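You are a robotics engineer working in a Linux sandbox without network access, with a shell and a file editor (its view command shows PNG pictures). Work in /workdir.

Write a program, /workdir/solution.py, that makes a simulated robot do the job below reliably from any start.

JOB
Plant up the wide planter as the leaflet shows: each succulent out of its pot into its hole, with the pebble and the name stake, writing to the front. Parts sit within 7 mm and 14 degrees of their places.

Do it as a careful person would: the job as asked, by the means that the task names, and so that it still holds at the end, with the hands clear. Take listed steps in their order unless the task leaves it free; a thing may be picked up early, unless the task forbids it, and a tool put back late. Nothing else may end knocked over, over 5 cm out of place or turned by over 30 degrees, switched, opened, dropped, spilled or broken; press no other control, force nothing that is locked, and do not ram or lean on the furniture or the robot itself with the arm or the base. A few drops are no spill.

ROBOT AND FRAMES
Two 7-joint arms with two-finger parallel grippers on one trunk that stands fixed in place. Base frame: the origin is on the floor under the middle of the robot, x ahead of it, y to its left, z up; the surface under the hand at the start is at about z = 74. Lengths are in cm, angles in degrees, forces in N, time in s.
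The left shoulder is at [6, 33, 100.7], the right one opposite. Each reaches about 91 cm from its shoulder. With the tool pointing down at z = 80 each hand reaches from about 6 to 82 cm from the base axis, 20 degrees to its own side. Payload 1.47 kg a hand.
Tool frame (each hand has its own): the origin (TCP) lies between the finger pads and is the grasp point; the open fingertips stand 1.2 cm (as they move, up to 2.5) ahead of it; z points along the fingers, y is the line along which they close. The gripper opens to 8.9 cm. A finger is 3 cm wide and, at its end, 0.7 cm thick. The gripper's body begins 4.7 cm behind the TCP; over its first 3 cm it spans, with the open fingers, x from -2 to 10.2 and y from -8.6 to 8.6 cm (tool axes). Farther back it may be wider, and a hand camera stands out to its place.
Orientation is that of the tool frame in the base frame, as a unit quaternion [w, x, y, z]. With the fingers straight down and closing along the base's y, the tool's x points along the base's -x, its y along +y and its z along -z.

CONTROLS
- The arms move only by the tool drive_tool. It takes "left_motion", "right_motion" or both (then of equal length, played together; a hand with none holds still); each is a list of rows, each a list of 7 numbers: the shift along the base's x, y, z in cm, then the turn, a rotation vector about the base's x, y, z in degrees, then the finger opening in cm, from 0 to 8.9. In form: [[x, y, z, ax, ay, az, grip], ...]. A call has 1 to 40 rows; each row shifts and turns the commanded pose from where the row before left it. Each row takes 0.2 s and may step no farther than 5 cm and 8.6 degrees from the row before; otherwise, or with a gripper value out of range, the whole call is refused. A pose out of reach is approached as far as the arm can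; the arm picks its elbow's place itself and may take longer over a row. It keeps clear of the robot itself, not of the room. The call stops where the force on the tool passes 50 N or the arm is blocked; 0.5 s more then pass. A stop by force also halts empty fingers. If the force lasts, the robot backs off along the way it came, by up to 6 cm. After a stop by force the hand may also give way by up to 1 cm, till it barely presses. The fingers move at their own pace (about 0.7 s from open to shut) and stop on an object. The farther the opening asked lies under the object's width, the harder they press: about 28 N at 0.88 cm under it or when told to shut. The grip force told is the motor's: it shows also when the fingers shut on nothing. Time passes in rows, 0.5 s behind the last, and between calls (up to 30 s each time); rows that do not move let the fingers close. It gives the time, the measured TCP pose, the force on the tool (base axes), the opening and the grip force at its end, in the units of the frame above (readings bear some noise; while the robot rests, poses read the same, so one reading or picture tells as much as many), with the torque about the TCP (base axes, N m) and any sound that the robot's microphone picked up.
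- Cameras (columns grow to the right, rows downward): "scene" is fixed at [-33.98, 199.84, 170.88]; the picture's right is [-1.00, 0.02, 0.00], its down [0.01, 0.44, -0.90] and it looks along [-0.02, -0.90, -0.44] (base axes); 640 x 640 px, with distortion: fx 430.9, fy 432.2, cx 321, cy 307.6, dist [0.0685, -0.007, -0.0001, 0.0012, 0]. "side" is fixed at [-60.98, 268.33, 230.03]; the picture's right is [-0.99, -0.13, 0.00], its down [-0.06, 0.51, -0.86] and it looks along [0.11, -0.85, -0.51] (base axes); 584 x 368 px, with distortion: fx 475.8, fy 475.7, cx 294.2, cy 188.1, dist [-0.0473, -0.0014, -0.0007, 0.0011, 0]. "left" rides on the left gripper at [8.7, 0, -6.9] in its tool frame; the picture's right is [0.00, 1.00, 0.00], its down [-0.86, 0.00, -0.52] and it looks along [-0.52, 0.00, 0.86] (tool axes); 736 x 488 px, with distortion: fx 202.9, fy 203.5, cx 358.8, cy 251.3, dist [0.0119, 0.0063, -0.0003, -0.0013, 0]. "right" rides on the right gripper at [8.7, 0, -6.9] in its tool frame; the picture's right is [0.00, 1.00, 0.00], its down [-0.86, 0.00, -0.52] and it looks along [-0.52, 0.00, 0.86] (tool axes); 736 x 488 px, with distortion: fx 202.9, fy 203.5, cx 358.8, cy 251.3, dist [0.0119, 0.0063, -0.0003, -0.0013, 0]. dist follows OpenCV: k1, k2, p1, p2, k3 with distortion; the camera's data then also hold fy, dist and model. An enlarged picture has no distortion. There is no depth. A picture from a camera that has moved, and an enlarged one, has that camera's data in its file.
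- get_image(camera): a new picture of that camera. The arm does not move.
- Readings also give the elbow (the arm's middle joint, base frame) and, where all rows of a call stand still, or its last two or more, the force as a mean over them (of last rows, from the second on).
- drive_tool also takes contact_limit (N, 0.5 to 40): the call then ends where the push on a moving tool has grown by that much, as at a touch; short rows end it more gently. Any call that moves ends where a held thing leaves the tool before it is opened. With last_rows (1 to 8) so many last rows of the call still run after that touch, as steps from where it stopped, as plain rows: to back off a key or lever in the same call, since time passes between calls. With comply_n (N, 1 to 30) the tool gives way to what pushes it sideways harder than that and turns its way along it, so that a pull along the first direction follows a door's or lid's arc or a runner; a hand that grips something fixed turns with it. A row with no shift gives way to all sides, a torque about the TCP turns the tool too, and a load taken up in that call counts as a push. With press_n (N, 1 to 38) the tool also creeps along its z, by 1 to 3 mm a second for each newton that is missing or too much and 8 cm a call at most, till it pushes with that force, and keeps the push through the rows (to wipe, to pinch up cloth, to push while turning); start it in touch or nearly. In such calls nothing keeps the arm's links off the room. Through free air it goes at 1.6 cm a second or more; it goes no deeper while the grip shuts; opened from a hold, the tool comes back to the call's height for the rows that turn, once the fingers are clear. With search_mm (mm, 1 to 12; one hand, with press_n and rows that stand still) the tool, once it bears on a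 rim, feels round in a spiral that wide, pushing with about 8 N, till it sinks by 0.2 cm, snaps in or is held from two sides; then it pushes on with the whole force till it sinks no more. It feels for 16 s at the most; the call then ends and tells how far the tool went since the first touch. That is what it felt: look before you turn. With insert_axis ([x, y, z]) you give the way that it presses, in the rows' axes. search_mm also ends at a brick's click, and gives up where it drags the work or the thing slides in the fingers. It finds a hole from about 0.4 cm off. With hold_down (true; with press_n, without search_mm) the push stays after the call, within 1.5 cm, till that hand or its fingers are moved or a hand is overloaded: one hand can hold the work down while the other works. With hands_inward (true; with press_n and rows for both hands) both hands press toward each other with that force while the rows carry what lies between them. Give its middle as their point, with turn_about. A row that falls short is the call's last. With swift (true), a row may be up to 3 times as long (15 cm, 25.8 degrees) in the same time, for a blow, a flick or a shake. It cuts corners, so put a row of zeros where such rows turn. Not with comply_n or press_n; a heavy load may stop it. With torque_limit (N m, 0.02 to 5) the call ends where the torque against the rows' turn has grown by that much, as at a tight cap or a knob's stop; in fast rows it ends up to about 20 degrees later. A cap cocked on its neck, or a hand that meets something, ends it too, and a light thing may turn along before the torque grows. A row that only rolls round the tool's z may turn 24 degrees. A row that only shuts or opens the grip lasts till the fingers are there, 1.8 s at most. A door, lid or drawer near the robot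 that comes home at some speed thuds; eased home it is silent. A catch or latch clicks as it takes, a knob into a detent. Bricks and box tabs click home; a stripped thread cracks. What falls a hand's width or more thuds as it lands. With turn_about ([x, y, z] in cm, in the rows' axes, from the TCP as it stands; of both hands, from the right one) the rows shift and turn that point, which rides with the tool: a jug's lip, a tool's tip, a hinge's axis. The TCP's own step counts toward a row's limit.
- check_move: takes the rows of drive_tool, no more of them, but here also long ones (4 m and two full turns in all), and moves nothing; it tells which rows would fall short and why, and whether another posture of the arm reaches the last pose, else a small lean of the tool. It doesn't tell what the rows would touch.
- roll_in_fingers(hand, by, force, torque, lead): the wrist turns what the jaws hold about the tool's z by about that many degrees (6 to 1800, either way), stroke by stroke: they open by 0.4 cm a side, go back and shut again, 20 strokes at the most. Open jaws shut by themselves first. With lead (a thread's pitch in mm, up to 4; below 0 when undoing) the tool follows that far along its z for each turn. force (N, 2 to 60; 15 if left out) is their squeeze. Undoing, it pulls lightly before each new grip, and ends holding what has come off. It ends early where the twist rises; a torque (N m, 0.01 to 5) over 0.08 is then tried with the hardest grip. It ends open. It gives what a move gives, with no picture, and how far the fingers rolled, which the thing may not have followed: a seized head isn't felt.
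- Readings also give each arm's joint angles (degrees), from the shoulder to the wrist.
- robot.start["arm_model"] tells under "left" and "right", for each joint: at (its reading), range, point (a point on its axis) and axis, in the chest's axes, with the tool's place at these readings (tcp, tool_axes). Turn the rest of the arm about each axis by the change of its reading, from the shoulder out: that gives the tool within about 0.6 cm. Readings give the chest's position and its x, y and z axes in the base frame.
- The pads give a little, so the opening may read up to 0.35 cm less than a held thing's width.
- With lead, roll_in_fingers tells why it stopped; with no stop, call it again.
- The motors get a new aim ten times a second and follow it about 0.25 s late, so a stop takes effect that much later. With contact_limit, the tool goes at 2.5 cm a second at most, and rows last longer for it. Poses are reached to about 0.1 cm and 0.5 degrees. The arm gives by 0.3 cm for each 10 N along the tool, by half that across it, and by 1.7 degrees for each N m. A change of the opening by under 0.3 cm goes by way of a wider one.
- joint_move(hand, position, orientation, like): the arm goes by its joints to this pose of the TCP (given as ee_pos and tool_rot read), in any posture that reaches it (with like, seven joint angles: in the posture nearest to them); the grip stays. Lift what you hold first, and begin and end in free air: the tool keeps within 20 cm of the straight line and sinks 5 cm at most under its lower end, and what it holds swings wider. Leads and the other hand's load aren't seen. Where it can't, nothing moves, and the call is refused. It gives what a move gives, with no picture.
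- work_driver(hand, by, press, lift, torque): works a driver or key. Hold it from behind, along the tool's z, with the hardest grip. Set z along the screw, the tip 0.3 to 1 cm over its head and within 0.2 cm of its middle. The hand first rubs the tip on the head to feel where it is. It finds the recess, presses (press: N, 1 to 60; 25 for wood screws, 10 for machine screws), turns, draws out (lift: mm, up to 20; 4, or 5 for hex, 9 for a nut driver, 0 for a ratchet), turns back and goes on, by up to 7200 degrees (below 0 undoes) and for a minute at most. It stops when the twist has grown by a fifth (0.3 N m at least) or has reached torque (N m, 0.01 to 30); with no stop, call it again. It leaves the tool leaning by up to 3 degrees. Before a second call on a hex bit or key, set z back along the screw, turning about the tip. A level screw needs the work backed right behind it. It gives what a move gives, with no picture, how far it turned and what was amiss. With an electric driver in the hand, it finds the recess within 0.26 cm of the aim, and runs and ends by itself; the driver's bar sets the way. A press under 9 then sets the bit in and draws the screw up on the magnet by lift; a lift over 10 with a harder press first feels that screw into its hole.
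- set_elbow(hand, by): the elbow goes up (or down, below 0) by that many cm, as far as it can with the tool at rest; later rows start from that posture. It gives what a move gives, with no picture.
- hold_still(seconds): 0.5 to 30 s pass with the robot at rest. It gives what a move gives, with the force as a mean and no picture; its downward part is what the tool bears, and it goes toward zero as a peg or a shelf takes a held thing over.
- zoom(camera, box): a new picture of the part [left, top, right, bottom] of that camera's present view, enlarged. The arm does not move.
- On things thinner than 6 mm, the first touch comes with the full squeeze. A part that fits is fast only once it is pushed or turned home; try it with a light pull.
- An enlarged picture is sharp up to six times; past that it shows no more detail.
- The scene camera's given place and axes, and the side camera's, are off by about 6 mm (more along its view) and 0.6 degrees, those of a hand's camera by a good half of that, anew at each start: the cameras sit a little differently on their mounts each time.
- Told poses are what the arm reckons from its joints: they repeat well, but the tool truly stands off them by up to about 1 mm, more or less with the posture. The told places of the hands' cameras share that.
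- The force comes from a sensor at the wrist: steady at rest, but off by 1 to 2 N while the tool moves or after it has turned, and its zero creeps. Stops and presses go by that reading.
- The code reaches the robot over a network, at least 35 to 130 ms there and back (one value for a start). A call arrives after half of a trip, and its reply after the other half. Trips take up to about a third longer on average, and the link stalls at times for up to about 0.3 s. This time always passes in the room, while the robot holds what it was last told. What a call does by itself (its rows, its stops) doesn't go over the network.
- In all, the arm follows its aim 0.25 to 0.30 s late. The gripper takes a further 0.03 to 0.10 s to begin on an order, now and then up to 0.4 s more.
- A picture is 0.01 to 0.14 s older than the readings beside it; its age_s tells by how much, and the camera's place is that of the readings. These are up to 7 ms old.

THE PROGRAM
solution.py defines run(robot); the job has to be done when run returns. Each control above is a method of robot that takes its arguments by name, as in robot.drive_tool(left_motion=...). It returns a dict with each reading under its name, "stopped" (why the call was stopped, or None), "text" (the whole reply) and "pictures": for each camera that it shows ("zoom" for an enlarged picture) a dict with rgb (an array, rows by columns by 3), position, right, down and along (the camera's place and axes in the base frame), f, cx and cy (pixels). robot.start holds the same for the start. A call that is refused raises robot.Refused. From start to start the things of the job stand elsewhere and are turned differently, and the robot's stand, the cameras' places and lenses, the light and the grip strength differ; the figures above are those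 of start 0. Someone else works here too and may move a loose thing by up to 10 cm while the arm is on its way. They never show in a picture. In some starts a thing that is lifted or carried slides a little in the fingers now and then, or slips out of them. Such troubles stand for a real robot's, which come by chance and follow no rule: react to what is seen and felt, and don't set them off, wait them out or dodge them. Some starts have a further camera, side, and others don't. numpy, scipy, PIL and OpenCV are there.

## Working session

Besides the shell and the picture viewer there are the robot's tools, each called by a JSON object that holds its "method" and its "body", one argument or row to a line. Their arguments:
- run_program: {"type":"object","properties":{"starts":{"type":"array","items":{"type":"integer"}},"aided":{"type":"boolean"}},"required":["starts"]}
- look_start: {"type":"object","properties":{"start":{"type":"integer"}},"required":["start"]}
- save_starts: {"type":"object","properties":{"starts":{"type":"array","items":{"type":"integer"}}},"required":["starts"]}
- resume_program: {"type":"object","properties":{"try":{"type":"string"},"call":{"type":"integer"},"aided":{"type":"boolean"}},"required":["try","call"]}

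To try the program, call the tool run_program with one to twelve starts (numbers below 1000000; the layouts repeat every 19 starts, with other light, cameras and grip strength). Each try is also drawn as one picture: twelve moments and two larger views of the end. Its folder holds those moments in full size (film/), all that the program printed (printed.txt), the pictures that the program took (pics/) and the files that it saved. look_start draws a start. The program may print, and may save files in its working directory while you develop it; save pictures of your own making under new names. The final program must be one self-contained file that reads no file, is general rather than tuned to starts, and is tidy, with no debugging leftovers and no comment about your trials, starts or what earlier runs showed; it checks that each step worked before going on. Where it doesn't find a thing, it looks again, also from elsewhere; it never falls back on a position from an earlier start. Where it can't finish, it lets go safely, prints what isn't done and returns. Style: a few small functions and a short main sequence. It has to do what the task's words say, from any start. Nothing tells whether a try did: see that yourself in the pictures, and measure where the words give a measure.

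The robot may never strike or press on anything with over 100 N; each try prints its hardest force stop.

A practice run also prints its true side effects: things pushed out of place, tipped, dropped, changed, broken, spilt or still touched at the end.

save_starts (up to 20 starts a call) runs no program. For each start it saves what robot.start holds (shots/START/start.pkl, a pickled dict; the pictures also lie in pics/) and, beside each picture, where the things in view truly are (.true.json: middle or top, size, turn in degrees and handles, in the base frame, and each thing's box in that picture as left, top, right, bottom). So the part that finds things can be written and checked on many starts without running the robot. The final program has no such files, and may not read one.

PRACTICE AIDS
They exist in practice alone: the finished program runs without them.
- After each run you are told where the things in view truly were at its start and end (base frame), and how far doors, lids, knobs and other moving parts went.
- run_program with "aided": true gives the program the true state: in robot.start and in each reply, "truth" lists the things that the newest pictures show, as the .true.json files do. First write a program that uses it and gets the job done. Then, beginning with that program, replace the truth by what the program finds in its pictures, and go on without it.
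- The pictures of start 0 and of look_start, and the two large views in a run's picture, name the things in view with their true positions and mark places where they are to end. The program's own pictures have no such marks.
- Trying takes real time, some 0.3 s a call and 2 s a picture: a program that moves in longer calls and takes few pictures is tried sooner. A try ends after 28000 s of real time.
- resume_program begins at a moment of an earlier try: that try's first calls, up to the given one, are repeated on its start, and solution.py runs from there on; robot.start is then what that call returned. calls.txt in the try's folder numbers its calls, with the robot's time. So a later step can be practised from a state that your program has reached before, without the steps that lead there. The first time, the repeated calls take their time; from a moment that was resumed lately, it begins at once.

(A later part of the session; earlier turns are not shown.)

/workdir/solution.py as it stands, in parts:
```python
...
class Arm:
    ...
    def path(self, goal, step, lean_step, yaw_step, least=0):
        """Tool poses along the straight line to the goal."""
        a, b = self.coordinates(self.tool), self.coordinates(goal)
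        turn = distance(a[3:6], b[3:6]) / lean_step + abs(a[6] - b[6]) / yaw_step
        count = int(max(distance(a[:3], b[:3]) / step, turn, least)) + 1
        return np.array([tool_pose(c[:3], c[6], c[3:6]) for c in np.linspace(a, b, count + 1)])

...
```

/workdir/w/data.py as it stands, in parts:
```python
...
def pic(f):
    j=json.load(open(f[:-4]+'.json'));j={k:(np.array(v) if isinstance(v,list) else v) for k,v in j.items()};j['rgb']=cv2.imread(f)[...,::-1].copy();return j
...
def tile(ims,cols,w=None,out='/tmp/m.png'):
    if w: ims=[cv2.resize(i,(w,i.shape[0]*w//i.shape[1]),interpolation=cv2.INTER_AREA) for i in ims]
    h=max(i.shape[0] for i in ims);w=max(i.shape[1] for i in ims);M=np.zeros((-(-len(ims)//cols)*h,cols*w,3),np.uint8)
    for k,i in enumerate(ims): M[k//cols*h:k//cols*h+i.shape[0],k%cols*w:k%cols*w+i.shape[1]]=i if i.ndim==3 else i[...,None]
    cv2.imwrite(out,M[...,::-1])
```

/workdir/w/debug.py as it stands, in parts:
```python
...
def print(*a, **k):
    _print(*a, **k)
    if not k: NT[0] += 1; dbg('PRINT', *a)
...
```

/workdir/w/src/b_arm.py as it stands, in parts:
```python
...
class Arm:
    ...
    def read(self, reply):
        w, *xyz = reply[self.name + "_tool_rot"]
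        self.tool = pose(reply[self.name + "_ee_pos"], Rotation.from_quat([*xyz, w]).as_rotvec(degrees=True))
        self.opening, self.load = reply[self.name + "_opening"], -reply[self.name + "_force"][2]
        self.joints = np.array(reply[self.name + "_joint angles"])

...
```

View /workdir/runs/068_start415/film.png

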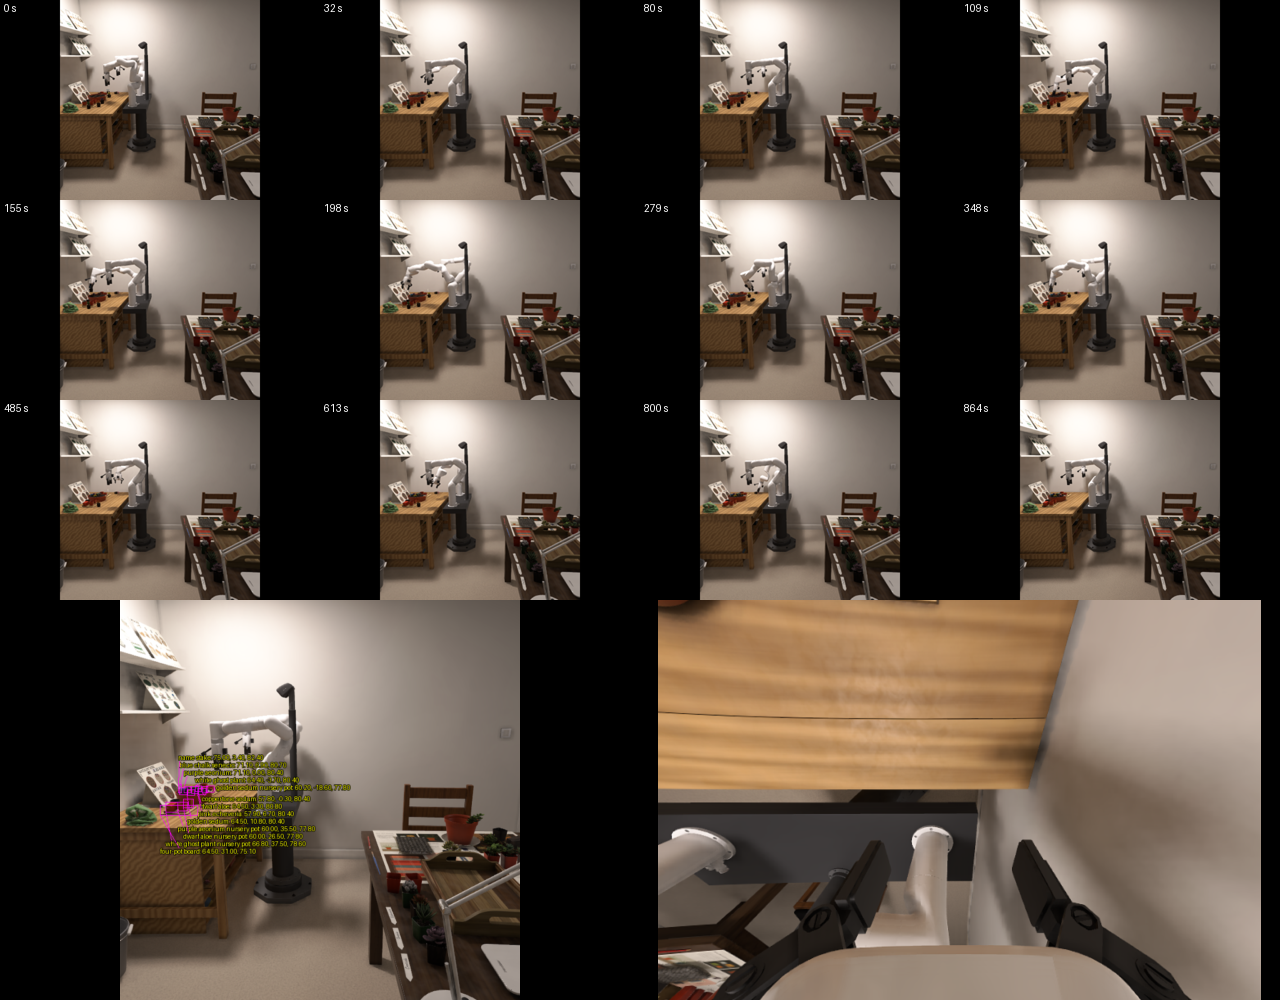

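```bash
cd /workdir && head -c 1500 runs/068_start415/calls.txt; echo; wc -l runs/068_start415/calls.txt; grep -n -i -E "stop|left the|thud" runs/068_start415/calls.txt | cut -c1-300 | head -30; cat w/chk.py | head -60; cat w/fin.py; cat w/data.py
```

```text
1 4.3 s joint_move
2 8.4 s joint_move
3 10.2 s joint_move
4 13.2 s joint_move
5 13.2 s zoom
6 15.4 s joint_move
7 15.4 s zoom
8 18.2 s joint_move
9 18.3 s zoom
10 19.9 s joint_move
11 22.9 s joint_move
12 23.0 s zoom
13 25.3 s joint_move
14 25.3 s zoom
15 27.5 s joint_move
16 27.5 s zoom
17 31.9 s joint_move
18 34.0 s joint_move
19 34.0 s zoom
20 36.9 s joint_move
21 37.0 s zoom
22 38.4 s joint_move
23 38.4 s zoom
24 39.9 s joint_move
25 39.9 s zoom
26 41.7 s joint_move
27 43.3 s joint_move
28 44.7 s joint_move
29 46.9 s joint_move
30 46.9 s zoom
31 49.3 s joint_move
32 49.3 s zoom
33 50.8 s joint_move
34 50.8 s zoom
35 52.5 s joint_move
36 52.5 s zoom
37 62.1 s joint_move
38 64.0 s joint_move
39 64.0 s zoom
40 66.6 s joint_move
41 66.6 s zoom
42 68.0 s joint_move
43 68.1 s zoom
44 69.8 s joint_move
45 69.8 s zoom
46 79.7 s joint_move
47 80.7 s drive_tool
48 82.2 s joint_move
49 83.7 s joint_move
50 85.3 s joint_move
51 85.3 s zoom
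52 89.4 s drive_tool
53 91.4 s drive_tool
54 93.1 s drive_tool
55 93.9 s drive_tool
56 95.9 s drive_tool
57 97.5 s drive_tool
58 98.7 s joint_move
59 99.7 s joint_move
60 99.7 s zoom
61 102.5 s drive_tool
62 109.1 s drive_tool
63 110.0 s drive_tool
64 111.8 s drive_tool
65 114.8 s joint_move
66 116.0 s drive_tool
67 116.0 s zoom
68 118.9 s joint_move
69 118.9 s zoom
70 122.2 s joint_move
71 124.5 s joint_move
72 124.6 s zoom
73 126.9 s joint_move
74 127.0 s zoom
75 128.5 s joint_move
76 128.6 s zoom
77 130.4 s joint_move
78 130.5 s zoom
79 137.1 s 
486 runs/068_start415/calls.txt
import numpy as np, sys
# per line: start, planter x y, then x y z yaw for white copper purple aloe pink blue golden stake pebble
names='white copper purple aloe pink blue golden stake pebble'.split()
off=np.array([[0,-7.3,80.4],[-6.6,-3.6,80.4],[6.6,-3.6,80.4],[0,0,80.8],[-6.6,3.6,80.4],[6.6,3.6,80.7],[0,7.3,80.4],[10.7,0,82.4],[-10.6,0,81.2]])
for l in sys.stdin:
    v=list(map(float,l.split()))
    if not v: continue
    p=np.array(v[3:]).reshape(9,4); e=np.linalg.norm(p[:,:3]-off-[v[1],v[2],0],axis=1)
    a=abs((p[:,3]+45)%90-45); a[7]=abs((p[7,3]+90+180)%360-180)
    print(int(v[0]),'worst %.1f mm (%s)'%(10*e.max(),names[e.argmax()]),'worst turn %.0f (%s)'%(a[:8].max(),names[a[:8].argmax()]),'pebble mod 90: %.0f'%a[8])
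# load a final-build run (no log) for offline work
from dev import *
def files(run): return sorted(glob.glob(f'/workdir/runs/{run}/pics/*zoom*.png'), key=lambda s:int(s.split('/')[-1].split('_')[0]))
def setup(run):
    s=int(run.split('start')[1]); arms=mkarms(s); F=files(run)
    def view(i,k,opening=8.8):
        a=arms[k]; p=pic(F[i]); a.tool=camera_pose(p)@np.linalg.inv(a.mount); a.opening=opening; a.other.tool=a.other.home; a.other.opening=8.8
        return View(p,a)
    sc=Scene.__new__(Scene); sc.arms=arms; sc.parts=leaflet(); sc.planter=None; sc.surveys=0; sc.filled=np.ones(SPACE.shape[:3],bool); sc.holder=None; sc.n=0
    def look(k):
        def f(*a):
            sc.n+=1; return view(sc.n-1,k)
        return f
    for k in (0,1): arms[k].look=look(k)
    sc.survey(); sc.find_planter()
    return sc,view,F
import pickle,glob,json,cv2,numpy as np,os
RUNS=['007_start0','007_start1','008_start2','007_start4','005_start5','007_start7','007_start8','005_start9','008_start10','007_start11','007_start12','007_start13','008_start14','008_start16','008_start18']
def pic(f):
    j=json.load(open(f[:-4]+'.json'));j={k:(np.array(v) if isinstance(v,list) else v) for k,v in j.items()};j['rgb']=cv2.imread(f)[...,::-1].copy();return j
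def log(run):
    L,T=pickle.load(open(f'/workdir/runs/{run}/log.pkl','rb'))
    for l,f in zip(L,sorted(glob.glob(f'/workdir/runs/{run}/pics/*zoom.png'),key=lambda f:int(os.path.basename(f).split('_')[0]))): l['file']=f
    return L,T
def tile(ims,cols,w=None,out='/tmp/m.png'):
    if w: ims=[cv2.resize(i,(w,i.shape[0]*w//i.shape[1]),interpolation=cv2.INTER_AREA) for i in ims]
    h=max(i.shape[0] for i in ims);w=max(i.shape[1] for i in ims);M=np.zeros((-(-len(ims)//cols)*h,cols*w,3),np.uint8)
    for k,i in enumerate(ims): M[k//cols*h:k//cols*h+i.shape[0],k%cols*w:k%cols*w+i.shape[1]]=i if i.ndim==3 else i[...,None]
    cv2.imwrite(out,M[...,::-1])
```

```bash
cd /workdir && ls runs/068_start415/pics | grep png | tr '\n' ' '; grep -n "on its way" solution.py
```

```text
000_left.png 000_right.png 000_scene.png 000_side.png 006_zoom.png 009_zoom.png 011_zoom.png 015_zoom.png 017_zoom.png 019_zoom.png 023_zoom.png 026_zoom.png 028_zoom.png 030_zoom.png 036_zoom.png 039_zoom.png 041_zoom.png 043_zoom.png 047_zoom.png 049_zoom.png 052_zoom.png 054_zoom.png 062_zoom.png 073_zoom.png 082_zoom.png 084_zoom.png 088_zoom.png 090_zoom.png 092_zoom.png 095_zoom.png 099_zoom.png 112_zoom.png 120_zoom.png 123_zoom.png 128_zoom.png 131_zoom.png 133_zoom.png 135_zoom.png 139_zoom.png 150_zoom.png 152_zoom.png 155_zoom.png 157_zoom.png 159_zoom.png 163_zoom.png 165_zoom.png 167_zoom.png 170_zoom.png 188_zoom.png 191_zoom.png 193_zoom.png 195_zoom.png 199_zoom.png 212_zoom.png 220_zoom.png 222_zoom.png 225_zoom.png 227_zoom.png 229_zoom.png 232_zoom.png 235_zoom.png 246_zoom.png 254_zoom.png 256_zoom.png 260_zoom.png 262_zoom.png 265_zoom.png 267_zoom.png 272_zoom.png 283_zoom.png 291_zoom.png 293_zoom.png 298_zoom.png 300_zoom.png 302_zoom.png 304_zoom.png 308_zoom.png 312_zoom.png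 314_zoom.png 316_zoom.png 318_zoom.png 320_zoom.png 322_zoom.png 324_zoom.png 328_zoom.png 338_zoom.png 352_zoom.png 354_zoom.png 357_zoom.png 360_zoom.png 362_zoom.png 364_zoom.png 368_zoom.png 377_zoom.png 385_zoom.png 387_zoom.png 391_zoom.png 393_zoom.png 395_zoom.png 397_zoom.png 400_zoom.png 412_zoom.png 414_zoom.png 416_zoom.png 418_zoom.png 420_zoom.png 422_zoom.png 424_zoom.png 427_zoom.png 430_zoom.png 432_zoom.png 436_zoom.png 439_zoom.png 441_zoom.png 443_zoom.png 447_zoom.png 460_zoom.png 480_zoom.png 482_zoom.png 486_zoom.png 488_zoom.png 490_zoom.png 492_zoom.png 495_zoom.png 509_zoom.png 517_zoom.png 519_zoom.png 525_zoom.png 527_zoom.png 532_zoom.png 534_zoom.png 352:            raise Trouble(f"the {self.name} hand was stopped on its way up")
366:            raise Trouble(f"the {self.name} hand was stopped on its way")
```

```bash
cd /workdir/w && python -c "
from data import *
F=sorted(glob.glob('/workdir/runs/068_start415/pics/*zoom.png'))
ims=[]
for f in F[18:50]:
    im=cv2.resize(pic(f)['rgb'],(400,266),interpolation=cv2.INTER_AREA); cv2.putText(im,os.path.basename(f)[:3],(5,20),0,0.7,(255,255,0),2); ims.append(im)
tile(ims,4)
"; sed -n 335,370p /workdir/solution.py; sed -n 79,200p /workdir/runs/068_start415/calls.txt | tr '\n' ';'
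```

```text
            stops = [(self.aloft(self.tool_at(angles)), angles) for angles in np.linspace(self.joints, like, 6)[1:-1]]
            return all(self.swing_to(*stop) for stop in stops + [(goal, like)])

    def too_low(self, tool):
        """By how much the hand or its load is too low to pass over what is on the bench."""
        height = max(CLEAR_HEIGHT, self.holds() * (self.skyline + 2.5 + self.overhang))
        return max(height - tool[2, 3], CLEAR_HEIGHT - 4 - carry(tool, GRIPPER_OUTLINE)[:, 2].min(), 0)

    def aloft(self, tool):
        return raised(tool, self.too_low(tool))

    def in_the_open(self, tool):
        """The pose near another, aloft and off the wall, from which the hand can swing freely."""
        return pose(-self.side * self.beyond_end(tool, TURNING_ROOM) * Y) @ self.aloft(tool)

    def draw_back(self, goal):
        if not (self.is_at(goal) or self.move(goal, 1.5) or self.is_at(goal, 3, 10)):
            raise Trouble(f"the {self.name} hand was stopped on its way up")

    def rise(self):
        self.draw_back(self.aloft(self.tool))

    def travel(self, goal):
        """Goes up to a clear height, allowing for the dip of the joints' way, across, and down to the goal."""
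        self.rise()
        self.draw_back(self.in_the_open(self.tool))
        dip = max(self.too_low(self.tool_at(joints)) for joints in self.sweep(self.route(self.in_the_open(goal))))
        dip *= dip > 0.7
        self.draw_back(raised(self.tool, dip))
        if not (all(self.swing_to(tool) for tool in self.route(raised(self.in_the_open(goal), dip)))
                and all(self.is_at(tool) or self.move(tool, contact_limit=6) for tool in (self.aloft(goal), goal))):
            raise Trouble(f"the {self.name} hand was stopped on its way")

        self.grip = min(opening, OPEN)
        self.drive([np.zeros(6)])
79 137.1 s drive_tool;80 138.3 s joint_move;81 138.4 s zoom;82 142.6 s drive_tool;83 144.6 s drive_tool;84 146.4 s drive_tool;85 147.2 s drive_tool;86 149.2 s drive_tool;87 150.8 s drive_tool;88 152.4 s joint_move;89 153.6 s joint_move;90 155.2 s joint_move;91 156.2 s drive_tool;92 156.3 s zoom;93 159.1 s drive_tool;94 165.3 s drive_tool;95 166.3 s drive_tool;96 168.1 s drive_tool;97 170.8 s joint_move;98 172.4 s drive_tool;99 172.4 s zoom;100 176.3 s joint_move;101 176.3 s zoom;102 179.4 s joint_move;103 180.8 s joint_move;104 182.2 s joint_move;105 185.0 s joint_move;106 185.0 s zoom;107 187.7 s joint_move;108 187.8 s zoom;109 189.3 s joint_move;110 189.3 s zoom;111 190.7 s joint_move;112 190.8 s zoom;113 197.9 s drive_tool;114 199.3 s joint_move;115 199.3 s zoom;116 202.6 s drive_tool;117 204.6 s drive_tool;118 206.2 s drive_tool;119 207.0 s drive_tool;120 208.8 s drive_tool;121 210.2 s drive_tool;122 211.2 s drive_tool;123 213.9 s joint_move;124 215.3 s drive_tool;125 215.3 s zoom;126 218.2 s joint_move;127 218.2 s zoom;128 219.8 s joint_move;129 219.8 s zoom;130 221.4 s joint_move;131 221.5 s zoom;132 228.6 s joint_move;133 228.6 s zoom;134 231.1 s joint_move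;135 233.0 s joint_move;136 233.0 s zoom;137 234.9 s joint_move;138 234.9 s zoom;139 236.7 s joint_move;140 236.7 s zoom;141 242.4 s drive_tool;142 244.5 s joint_move;143 244.5 s zoom;144 250.0 s drive_tool;145 252.0 s drive_tool;146 253.7 s drive_tool;147 254.5 s drive_tool;148 256.9 s drive_tool;149 258.4 s drive_tool;150 261.1 s joint_move;151 263.9 s joint_move;152 268.1 s drive_tool;153 275.4 s drive_tool;154 276.4 s drive_tool;155 279.0 s drive_tool;156 280.5 s joint_move;157 281.7 s drive_tool;158 281.7 s zoom;159 284.4 s joint_move;160 286.3 s joint_move;161 286.3 s zoom;162 287.8 s joint_move;163 287.8 s zoom;164 289.3 s joint_move;165 289.3 s zoom;166 296.5 s drive_tool;167 297.7 s joint_move;168 297.8 s zoom;169 303.5 s drive_tool;170 305.5 s drive_tool;171 307.3 s drive_tool;172 308.1 s drive_tool;173 310.6 s drive_tool;174 312.2 s drive_tool;175 313.2 s drive_tool;176 314.9 s joint_move;177 317.6 s joint_move;178 319.2 s drive_tool;179 320.3 s drive_tool;180 320.4 s zoom;181 323.2 s drive_tool;182 328.3 s drive_tool;183 329.2 s drive_tool;184 331.1 s drive_tool;185 332.7 s joint_move;186 333.7 s drive_tool;187 333.8 s zoom;188 336.3 s joint_move;189 336.4 s zoom;190 339.7 s joint_move;191 341.6 s joint_move;192 341.6 s zoom;193 344.0 s joint_move;194 344.0 s zoom;195 345.7 s joint_move;196 345.8 s zoom;197 347.6 s joint_move;198 347.7 s zoom;199 355.3 s drive_tool;200 358.8 s joint_move;
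```

View /tmp/m.png

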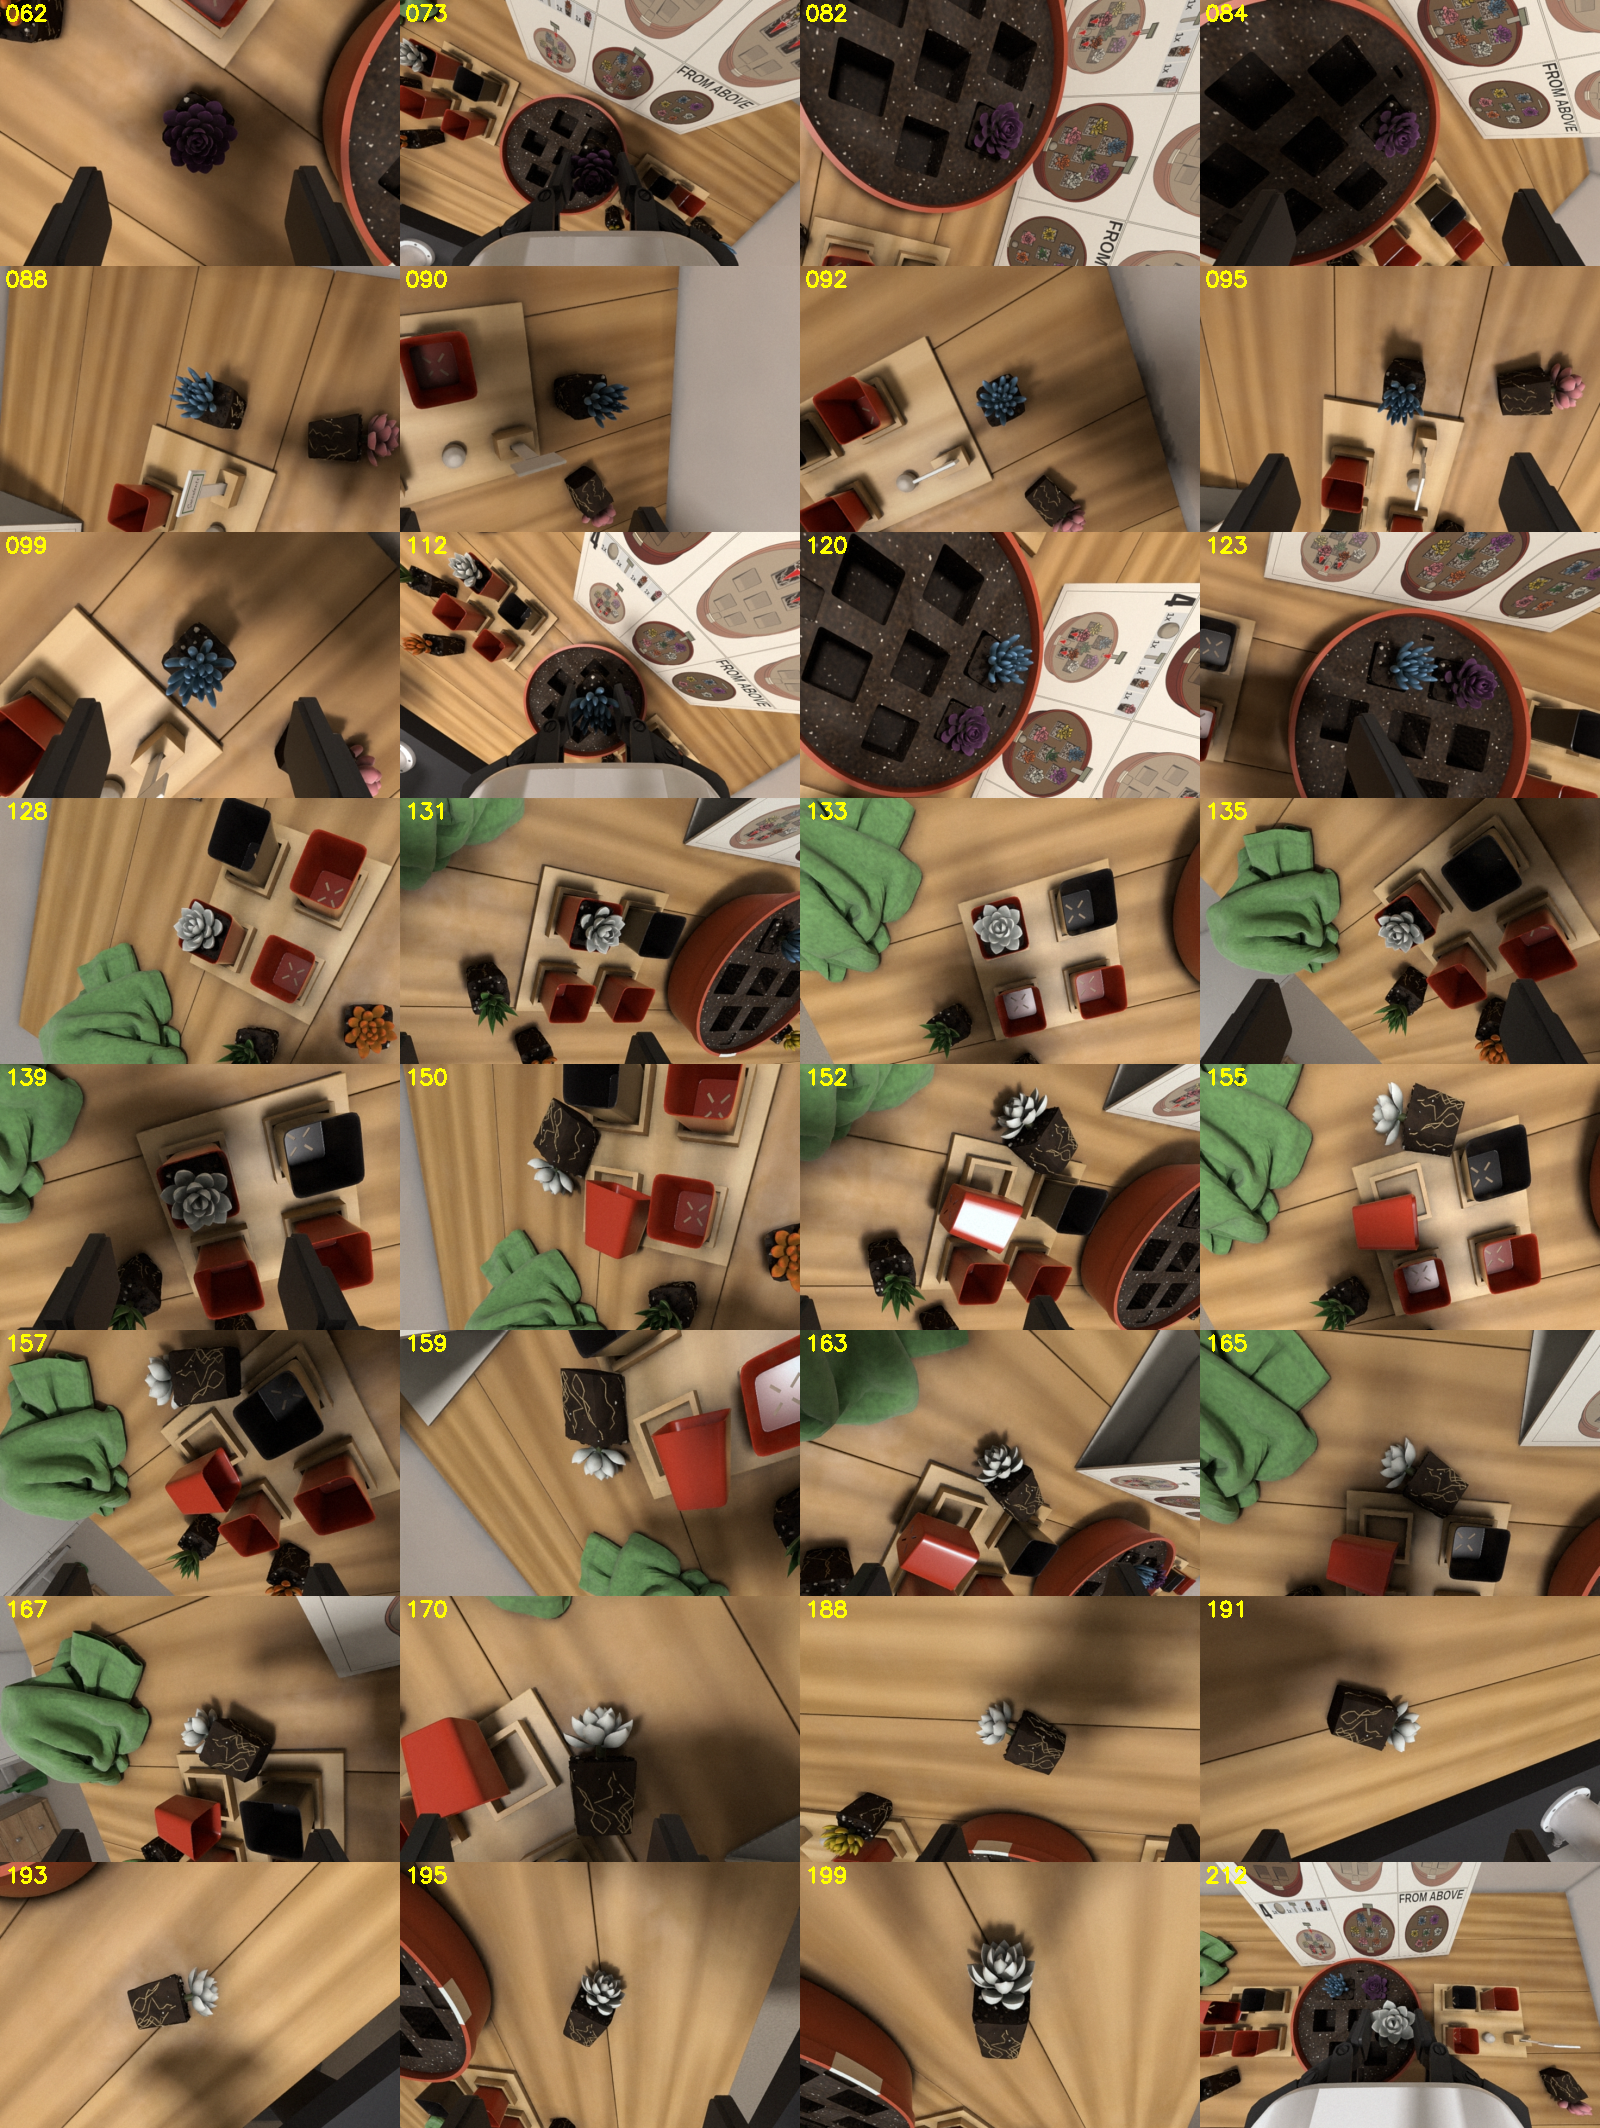

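```bash
cd /workdir && cp solution.py w/final_068.py && cat > solution.py <<'EOF'
def run(robot):
    print("stopped:", robot.start.get("stopped"))
    print(robot.start.get("text", "")[:900])
    for camera in ("left", "scene"):
        reply = robot.get_image(camera=camera)
        for thing in reply.get("truth", []):
            if "ghost" in str(thing):
                print(camera, thing)
EOF
```

```text
(no output)
```

{"method": "resume_program", "body": {
  "try": "068_start415",
  "call": 121,
  "aided": true
}}

```text
start 415: the program ran to its end; ended at 210 s after 2 calls; force stops 0; side effects: bowl pot ghost tipped; picture: runs/069_start415/film.png
truly, at the start (base frame, cm): white ghost plant middle [69.0, 35.7, 79.4], turned -90.0 degrees; coppertone sedum middle [50.1, 37.0, 78.2], turned 25.0 degrees; purple aeonium middle [51.0, 21.5, 78.2], turned -83.0 degrees; dwarf aloe middle [59.8, 44.8, 78.6], turned -163.0 degrees; pink echeveria middle [47.9, -42.6, 76.4], turned -72.0 degrees; blue chalk senecio middle [62.7, -42.0, 78.5], turned 178.0 degrees; golden sedum middle [53.0, -16.4, 78.2], turned -116.0 degrees; name stake middle [59.7, -33.6, 79.7], turned -93.0 degrees; river pebble middle [59.8, -27.1, 76.0], turned -93.0 degrees; dwarf aloe nursery pot middle [60.0, 26.5, 77.8], turned -90.0 degrees; wide planter middle [64.5, 3.5, 77.9], turned -90.0 degrees; purple aeonium nursery pot middle [60.0, 35.5, 77.8], turned -90.0 degrees; coppertone sedum nursery pot middle [69.0, 26.5, 77.8], turned -90.0 degrees; four-pot board middle [64.5, 31.0, 75.1], turned -90.0 degrees; white ghost plant nursery pot middle [69.0, 35.5, 77.8], turned -90.0 degrees; golden sedum nursery pot middle [60.2, -18.6, 77.8], turned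 -93.0 degrees
truly, at the end (base frame, cm): white ghost plant middle [75.2, 32.4, 76.6], turned -30.0 degrees; coppertone sedum middle [50.1, 37.0, 78.2], turned 25.0 degrees; purple aeonium middle [71.1, 0.0, 80.4], turned -91.0 degrees; dwarf aloe middle [59.8, 44.8, 78.6], turned -163.0 degrees; pink echeveria middle [47.9, -42.6, 76.4], turned -72.0 degrees; blue chalk senecio middle [71.1, 6.9, 80.7], turned -91.0 degrees; golden sedum middle [53.0, -16.4, 78.2], turned -116.0 degrees; name stake middle [59.7, -33.6, 79.7], turned -93.0 degrees; white ghost plant nursery pot middle [66.8, 37.5, 78.6], turned 170.0 degrees; coppertone sedum nursery pot middle [69.0, 26.5, 77.8], turned -90.0 degrees; purple aeonium nursery pot middle [60.0, 35.5, 77.8], turned -90.0 degrees; four-pot board middle [64.5, 31.0, 75.1], turned -90.0 degrees; dwarf aloe nursery pot middle [60.0, 26.5, 77.8], turned -90.0 degrees; green t-shirt middle [78.8, 53.4, 77.2], its own corners (two of the hem, then the upper outer ends) [[70.9, 53.0, 74.1], [78.1, 53.8, 74.1], [83.7, 43.6, 74.1], [73.3, 61.1, 74.1]], the middle of its top edge [87.2, 51.2, 74.5], 20% lying open; wide planter middle [64.5, 3.5, 77.9], turned -90.0 degrees; greenhouse pane board middle [60.0, 33.0, 57.0], turned -90.0 degrees
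stopped: stopped in row 1 (left hand): the held thing left the tool; the commanded pose is now the measured one
time: 210.2
left_ee_pos: [69.07, 35.43, 93.02]
left_tool_rot: [0.013, 0.987, -0.138, 0.084]
left_force: [-0.4, 0.0, -0.2]
left_moment: [0.0, -0.05, 0.0]
left_opening: 0.0
left_finger_force: 23.1
left_joint angles: [-4.8, 26.2, 2.0, 90.7, 2.9, 54.1, -20.6]
left_elbow: [23.61, 34.31, 124.71]
right_ee_pos: [32.99, -39.0, 105.68]
right_tool_rot: [-0.001, 1.0, -0.001, 0.001]
right_force: [-0.2, 0.5, -0.5]
right_moment: [-0.09, -0.04, -0.01]
right_opening: 8.76
right_finger_force: 0.1
right_joint angles: [-11.9, -40.1, -0.5, 136.6, -0.2, 83.5, -12.2]
right_elbow: [-8.58, -29.98, 126.5]
left joints allow a turn about the tool's z of: [180.0, -210.0]
chest position: [-0.0, 0.01, 100.69]
chest axes: [[1.0, 0.0, 0.0], [0.0, 1.0, 0.0], [0.0, 0.0, 1.0]]
stopped in row 1 (left hand): the held thing left the tool; the commanded pose is now the measured one
left {'name': 'white ghost plant', 'centre': [75.2, 32.4, 76.6], 'size': [4.7, 4.5, 8.4], 'yaw': -30.0, 'tilt': 94, 'foot_top_z': [73.6, 79.6]}
left {'name': 'white ghost plant nursery pot', 'centre': [66.8, 37.5, 78.6], 'size': [5.1, 5.1, 5.8], 'yaw': 170.0, 'tilt': 85, 'foot_top_z': [75.8, 81.4]}
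scene {'name': 'white ghost plant', 'centre': [75.2, 32.4, 76.6], 'size': [4.7, 4.5, 8.4], 'yaw': -30.0, 'tilt': 94, 'foot_top_z': [73.6, 79.6]}
scene {'name': 'white ghost plant nursery pot', 'centre': [66.8, 37.5, 78.6], 'size': [5.1, 5.1, 5.8], 'yaw': 170.0, 'tilt': 85, 'foot_top_z': [75.8, 81.4]}
```

{"method": "resume_program", "body": {
  "try": "068_start415",
  "call": 120,
  "aided": true
}}

```text
start 415: the program ran to its end; ended at 209 s after 2 calls; force stops 0; side effects: bowl pot ghost tipped; picture: runs/070_start415/film.png
truly, at the start (base frame, cm): white ghost plant middle [69.0, 35.7, 79.4], turned -90.0 degrees; coppertone sedum middle [50.1, 37.0, 78.2], turned 25.0 degrees; purple aeonium middle [51.0, 21.5, 78.2], turned -83.0 degrees; dwarf aloe middle [59.8, 44.8, 78.6], turned -163.0 degrees; pink echeveria middle [47.9, -42.6, 76.4], turned -72.0 degrees; blue chalk senecio middle [62.7, -42.0, 78.5], turned 178.0 degrees; golden sedum middle [53.0, -16.4, 78.2], turned -116.0 degrees; name stake middle [59.7, -33.6, 79.7], turned -93.0 degrees; river pebble middle [59.8, -27.1, 76.0], turned -93.0 degrees; dwarf aloe nursery pot middle [60.0, 26.5, 77.8], turned -90.0 degrees; wide planter middle [64.5, 3.5, 77.9], turned -90.0 degrees; purple aeonium nursery pot middle [60.0, 35.5, 77.8], turned -90.0 degrees; coppertone sedum nursery pot middle [69.0, 26.5, 77.8], turned -90.0 degrees; four-pot board middle [64.5, 31.0, 75.1], turned -90.0 degrees; white ghost plant nursery pot middle [69.0, 35.5, 77.8], turned -90.0 degrees; golden sedum nursery pot middle [60.2, -18.6, 77.8], turned -93.0 degrees
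truly, at the end (base frame, cm): white ghost plant middle [69.8, 35.9, 82.9], turned -85.0 degrees; coppertone sedum middle [50.1, 37.0, 78.2], turned 25.0 degrees; purple aeonium middle [71.1, 0.0, 80.4], turned -91.0 degrees; dwarf aloe middle [59.8, 44.8, 78.6], turned -163.0 degrees; pink echeveria middle [47.9, -42.6, 76.4], turned -72.0 degrees; blue chalk senecio middle [71.1, 6.9, 80.7], turned -91.0 degrees; golden sedum middle [53.0, -16.4, 78.2], turned -116.0 degrees; name stake middle [59.7, -33.6, 79.7], turned -93.0 degrees; white ghost plant nursery pot middle [68.9, 35.5, 78.0], turned -86.0 degrees; coppertone sedum nursery pot middle [69.0, 26.5, 77.8], turned -90.0 degrees; purple aeonium nursery pot middle [60.0, 35.5, 77.8], turned -90.0 degrees; four-pot board middle [64.5, 31.0, 75.1], turned -90.0 degrees; dwarf aloe nursery pot middle [60.0, 26.5, 77.8], turned -90.0 degrees; green t-shirt middle [78.8, 53.4, 77.2], its own corners (two of the hem, then the upper outer ends) [[70.9, 53.0, 74.1], [78.1, 53.8, 74.1], [83.7, 43.6, 74.1], [73.3, 61.1, 74.1]], the middle of its top edge [87.2, 51.2, 74.5], 20% lying open; wide planter middle [64.5, 3.5, 77.9], turned -90.0 degrees; greenhouse pane board middle [60.0, 33.0, 57.0], turned -90.0 degrees
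stopped: None
time: 208.8
left_ee_pos: [69.07, 35.44, 93.02]
left_tool_rot: [0.013, 0.987, -0.138, 0.084]
left_force: [-0.3, 0.1, -0.4]
left_moment: [0.05, -0.09, 0.0]
left_opening: 4.77
left_finger_force: 0.5
left_joint angles: [-4.8, 26.1, 2.0, 90.7, 2.9, 54.1, -20.6]
left_elbow: [23.61, 34.31, 124.71]
right_ee_pos: [33.0, -39.0, 105.68]
right_tool_rot: [-0.001, 1.0, -0.001, 0.001]
right_force: [-0.1, 0.5, -0.5]
right_moment: [-0.08, -0.03, 0.0]
right_opening: 8.76
right_finger_force: 0.1
right_joint angles: [-11.9, -40.1, -0.5, 136.6, -0.2, 83.5, -12.2]
right_elbow: [-8.58, -29.98, 126.5]
left joints allow a turn about the tool's z of: [180.0, -210.0]
chest position: [-0.0, 0.01, 100.69]
chest axes: [[1.0, 0.0, 0.0], [0.0, 1.0, 0.0], [0.0, 0.0, 1.0]]
left {'name': 'white ghost plant', 'centre': [68.7, 35.5, 87.4], 'size': [4.7, 4.5, 8.4], 'yaw': -95.0, 'tilt': 4, 'foot_top_z': [83.0, 91.7]}
left {'name': 'white ghost plant nursery pot', 'centre': [68.9, 35.4, 77.8], 'size': [5.1, 5.1, 5.8], 'yaw': -90.0, 'tilt': 0, 'foot_top_z': [74.9, 80.7]}
scene {'name': 'white ghost plant', 'centre': [69.3, 35.8, 83.3], 'size': [4.7, 4.5, 8.4], 'yaw': -86.0, 'tilt': 36, 'foot_top_z': [78.5, 88.0]}
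scene {'name': 'white ghost plant nursery pot', 'centre': [68.7, 35.5, 78.1], 'size': [5.1, 5.1, 5.8], 'yaw': -88.0, 'tilt': 10, 'foot_top_z': [74.8, 81.4]}
```

```bash
cd /workdir && cp w/final_068.py solution.py && cmp solution.py runs/068_start412/solution.py && cmp solution.py runs/068_start423/solution.py && echo identical && python -c "import ast;ast.parse(open('solution.py').read());print('parses')" && wc -l solution.py && grep -n -E "truth|pickle|open\(|imwrite|imread" solution.py; tail -30 solution.py; for s in 412 413 414 415 416 417 418 419 420 421 422 423; do echo "== $s"; cat runs/068_start$s/printed.txt; echo; done
```

```text
identical
parses
1320 solution.py
346:    def in_the_open(self, tool):
360:        self.draw_back(self.in_the_open(self.tool))
361:        dip = max(self.too_low(self.tool_at(joints)) for joints in self.sweep(self.route(self.in_the_open(goal))))
364:        if not (all(self.swing_to(tool) for tool in self.route(raised(self.in_the_open(goal), dip)))
    else:
        pick_up(part, *choice, 0.2 / len(tried))
        hold = lift(scene, part, choice[0])
        tried.clear()
        scene.take_off_map(part)
        bring(scene, part, choice[0], *hold)


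def plant_up(scene):
    """Works on each part in turn until it is seen in its place."""
    for part in scene.parts:
        tried = []
        for _ in range(MOVES):
            if not part.done and part.vain_searches < 3:
                attempt(part.name, advance, scene, part, tried)
                attempt(part.name, free_hands, scene, part)


def run(robot):
    scene = Scene(robot)
    for arm in scene.arms:
        attempt("start", arm.get_ready)
    plant_up(scene)
    if scene.known:
        attempt("last check", scene.review, scene.parts)
    plant_up(scene)
    for arm in scene.arms:
        attempt("end", arm.park)
    missing = [part.name for part in scene.parts if not part.done]
    print("Not done: " + ", ".join(missing) if missing else "All parts are in place.")
== 412
golden sedum: the fingers did not get hold of it
pink echeveria: it left the fingers
All parts are in place.

== 413
All parts are in place.

== 414
coppertone sedum: the fingers did not get hold of it
All parts are in place.

== 415
white ghost plant: the left hand was stopped on its way up
coppertone sedum: the left hand was stopped on its way
All parts are in place.

== 416
All parts are in place.

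== 417
dwarf aloe: the right hand was stopped on its way
golden sedum: it left the fingers
coppertone sedum: it left the fingers
All parts are in place.

== 418
purple aeonium: the right hand was stopped on its way
coppertone sedum: it left the fingers
All parts are in place.

== 419
coppertone sedum: the fingers did not get hold of it
All parts are in place.

== 420
All parts are in place.

== 421
river pebble: the right hand was stopped on its way
pink echeveria: the right hand was stopped on its way
All parts are in place.

== 422
All parts are in place.

== 423
pink echeveria: the fingers did not get hold of it
pink echeveria: it left the fingers
All parts are in place.
```

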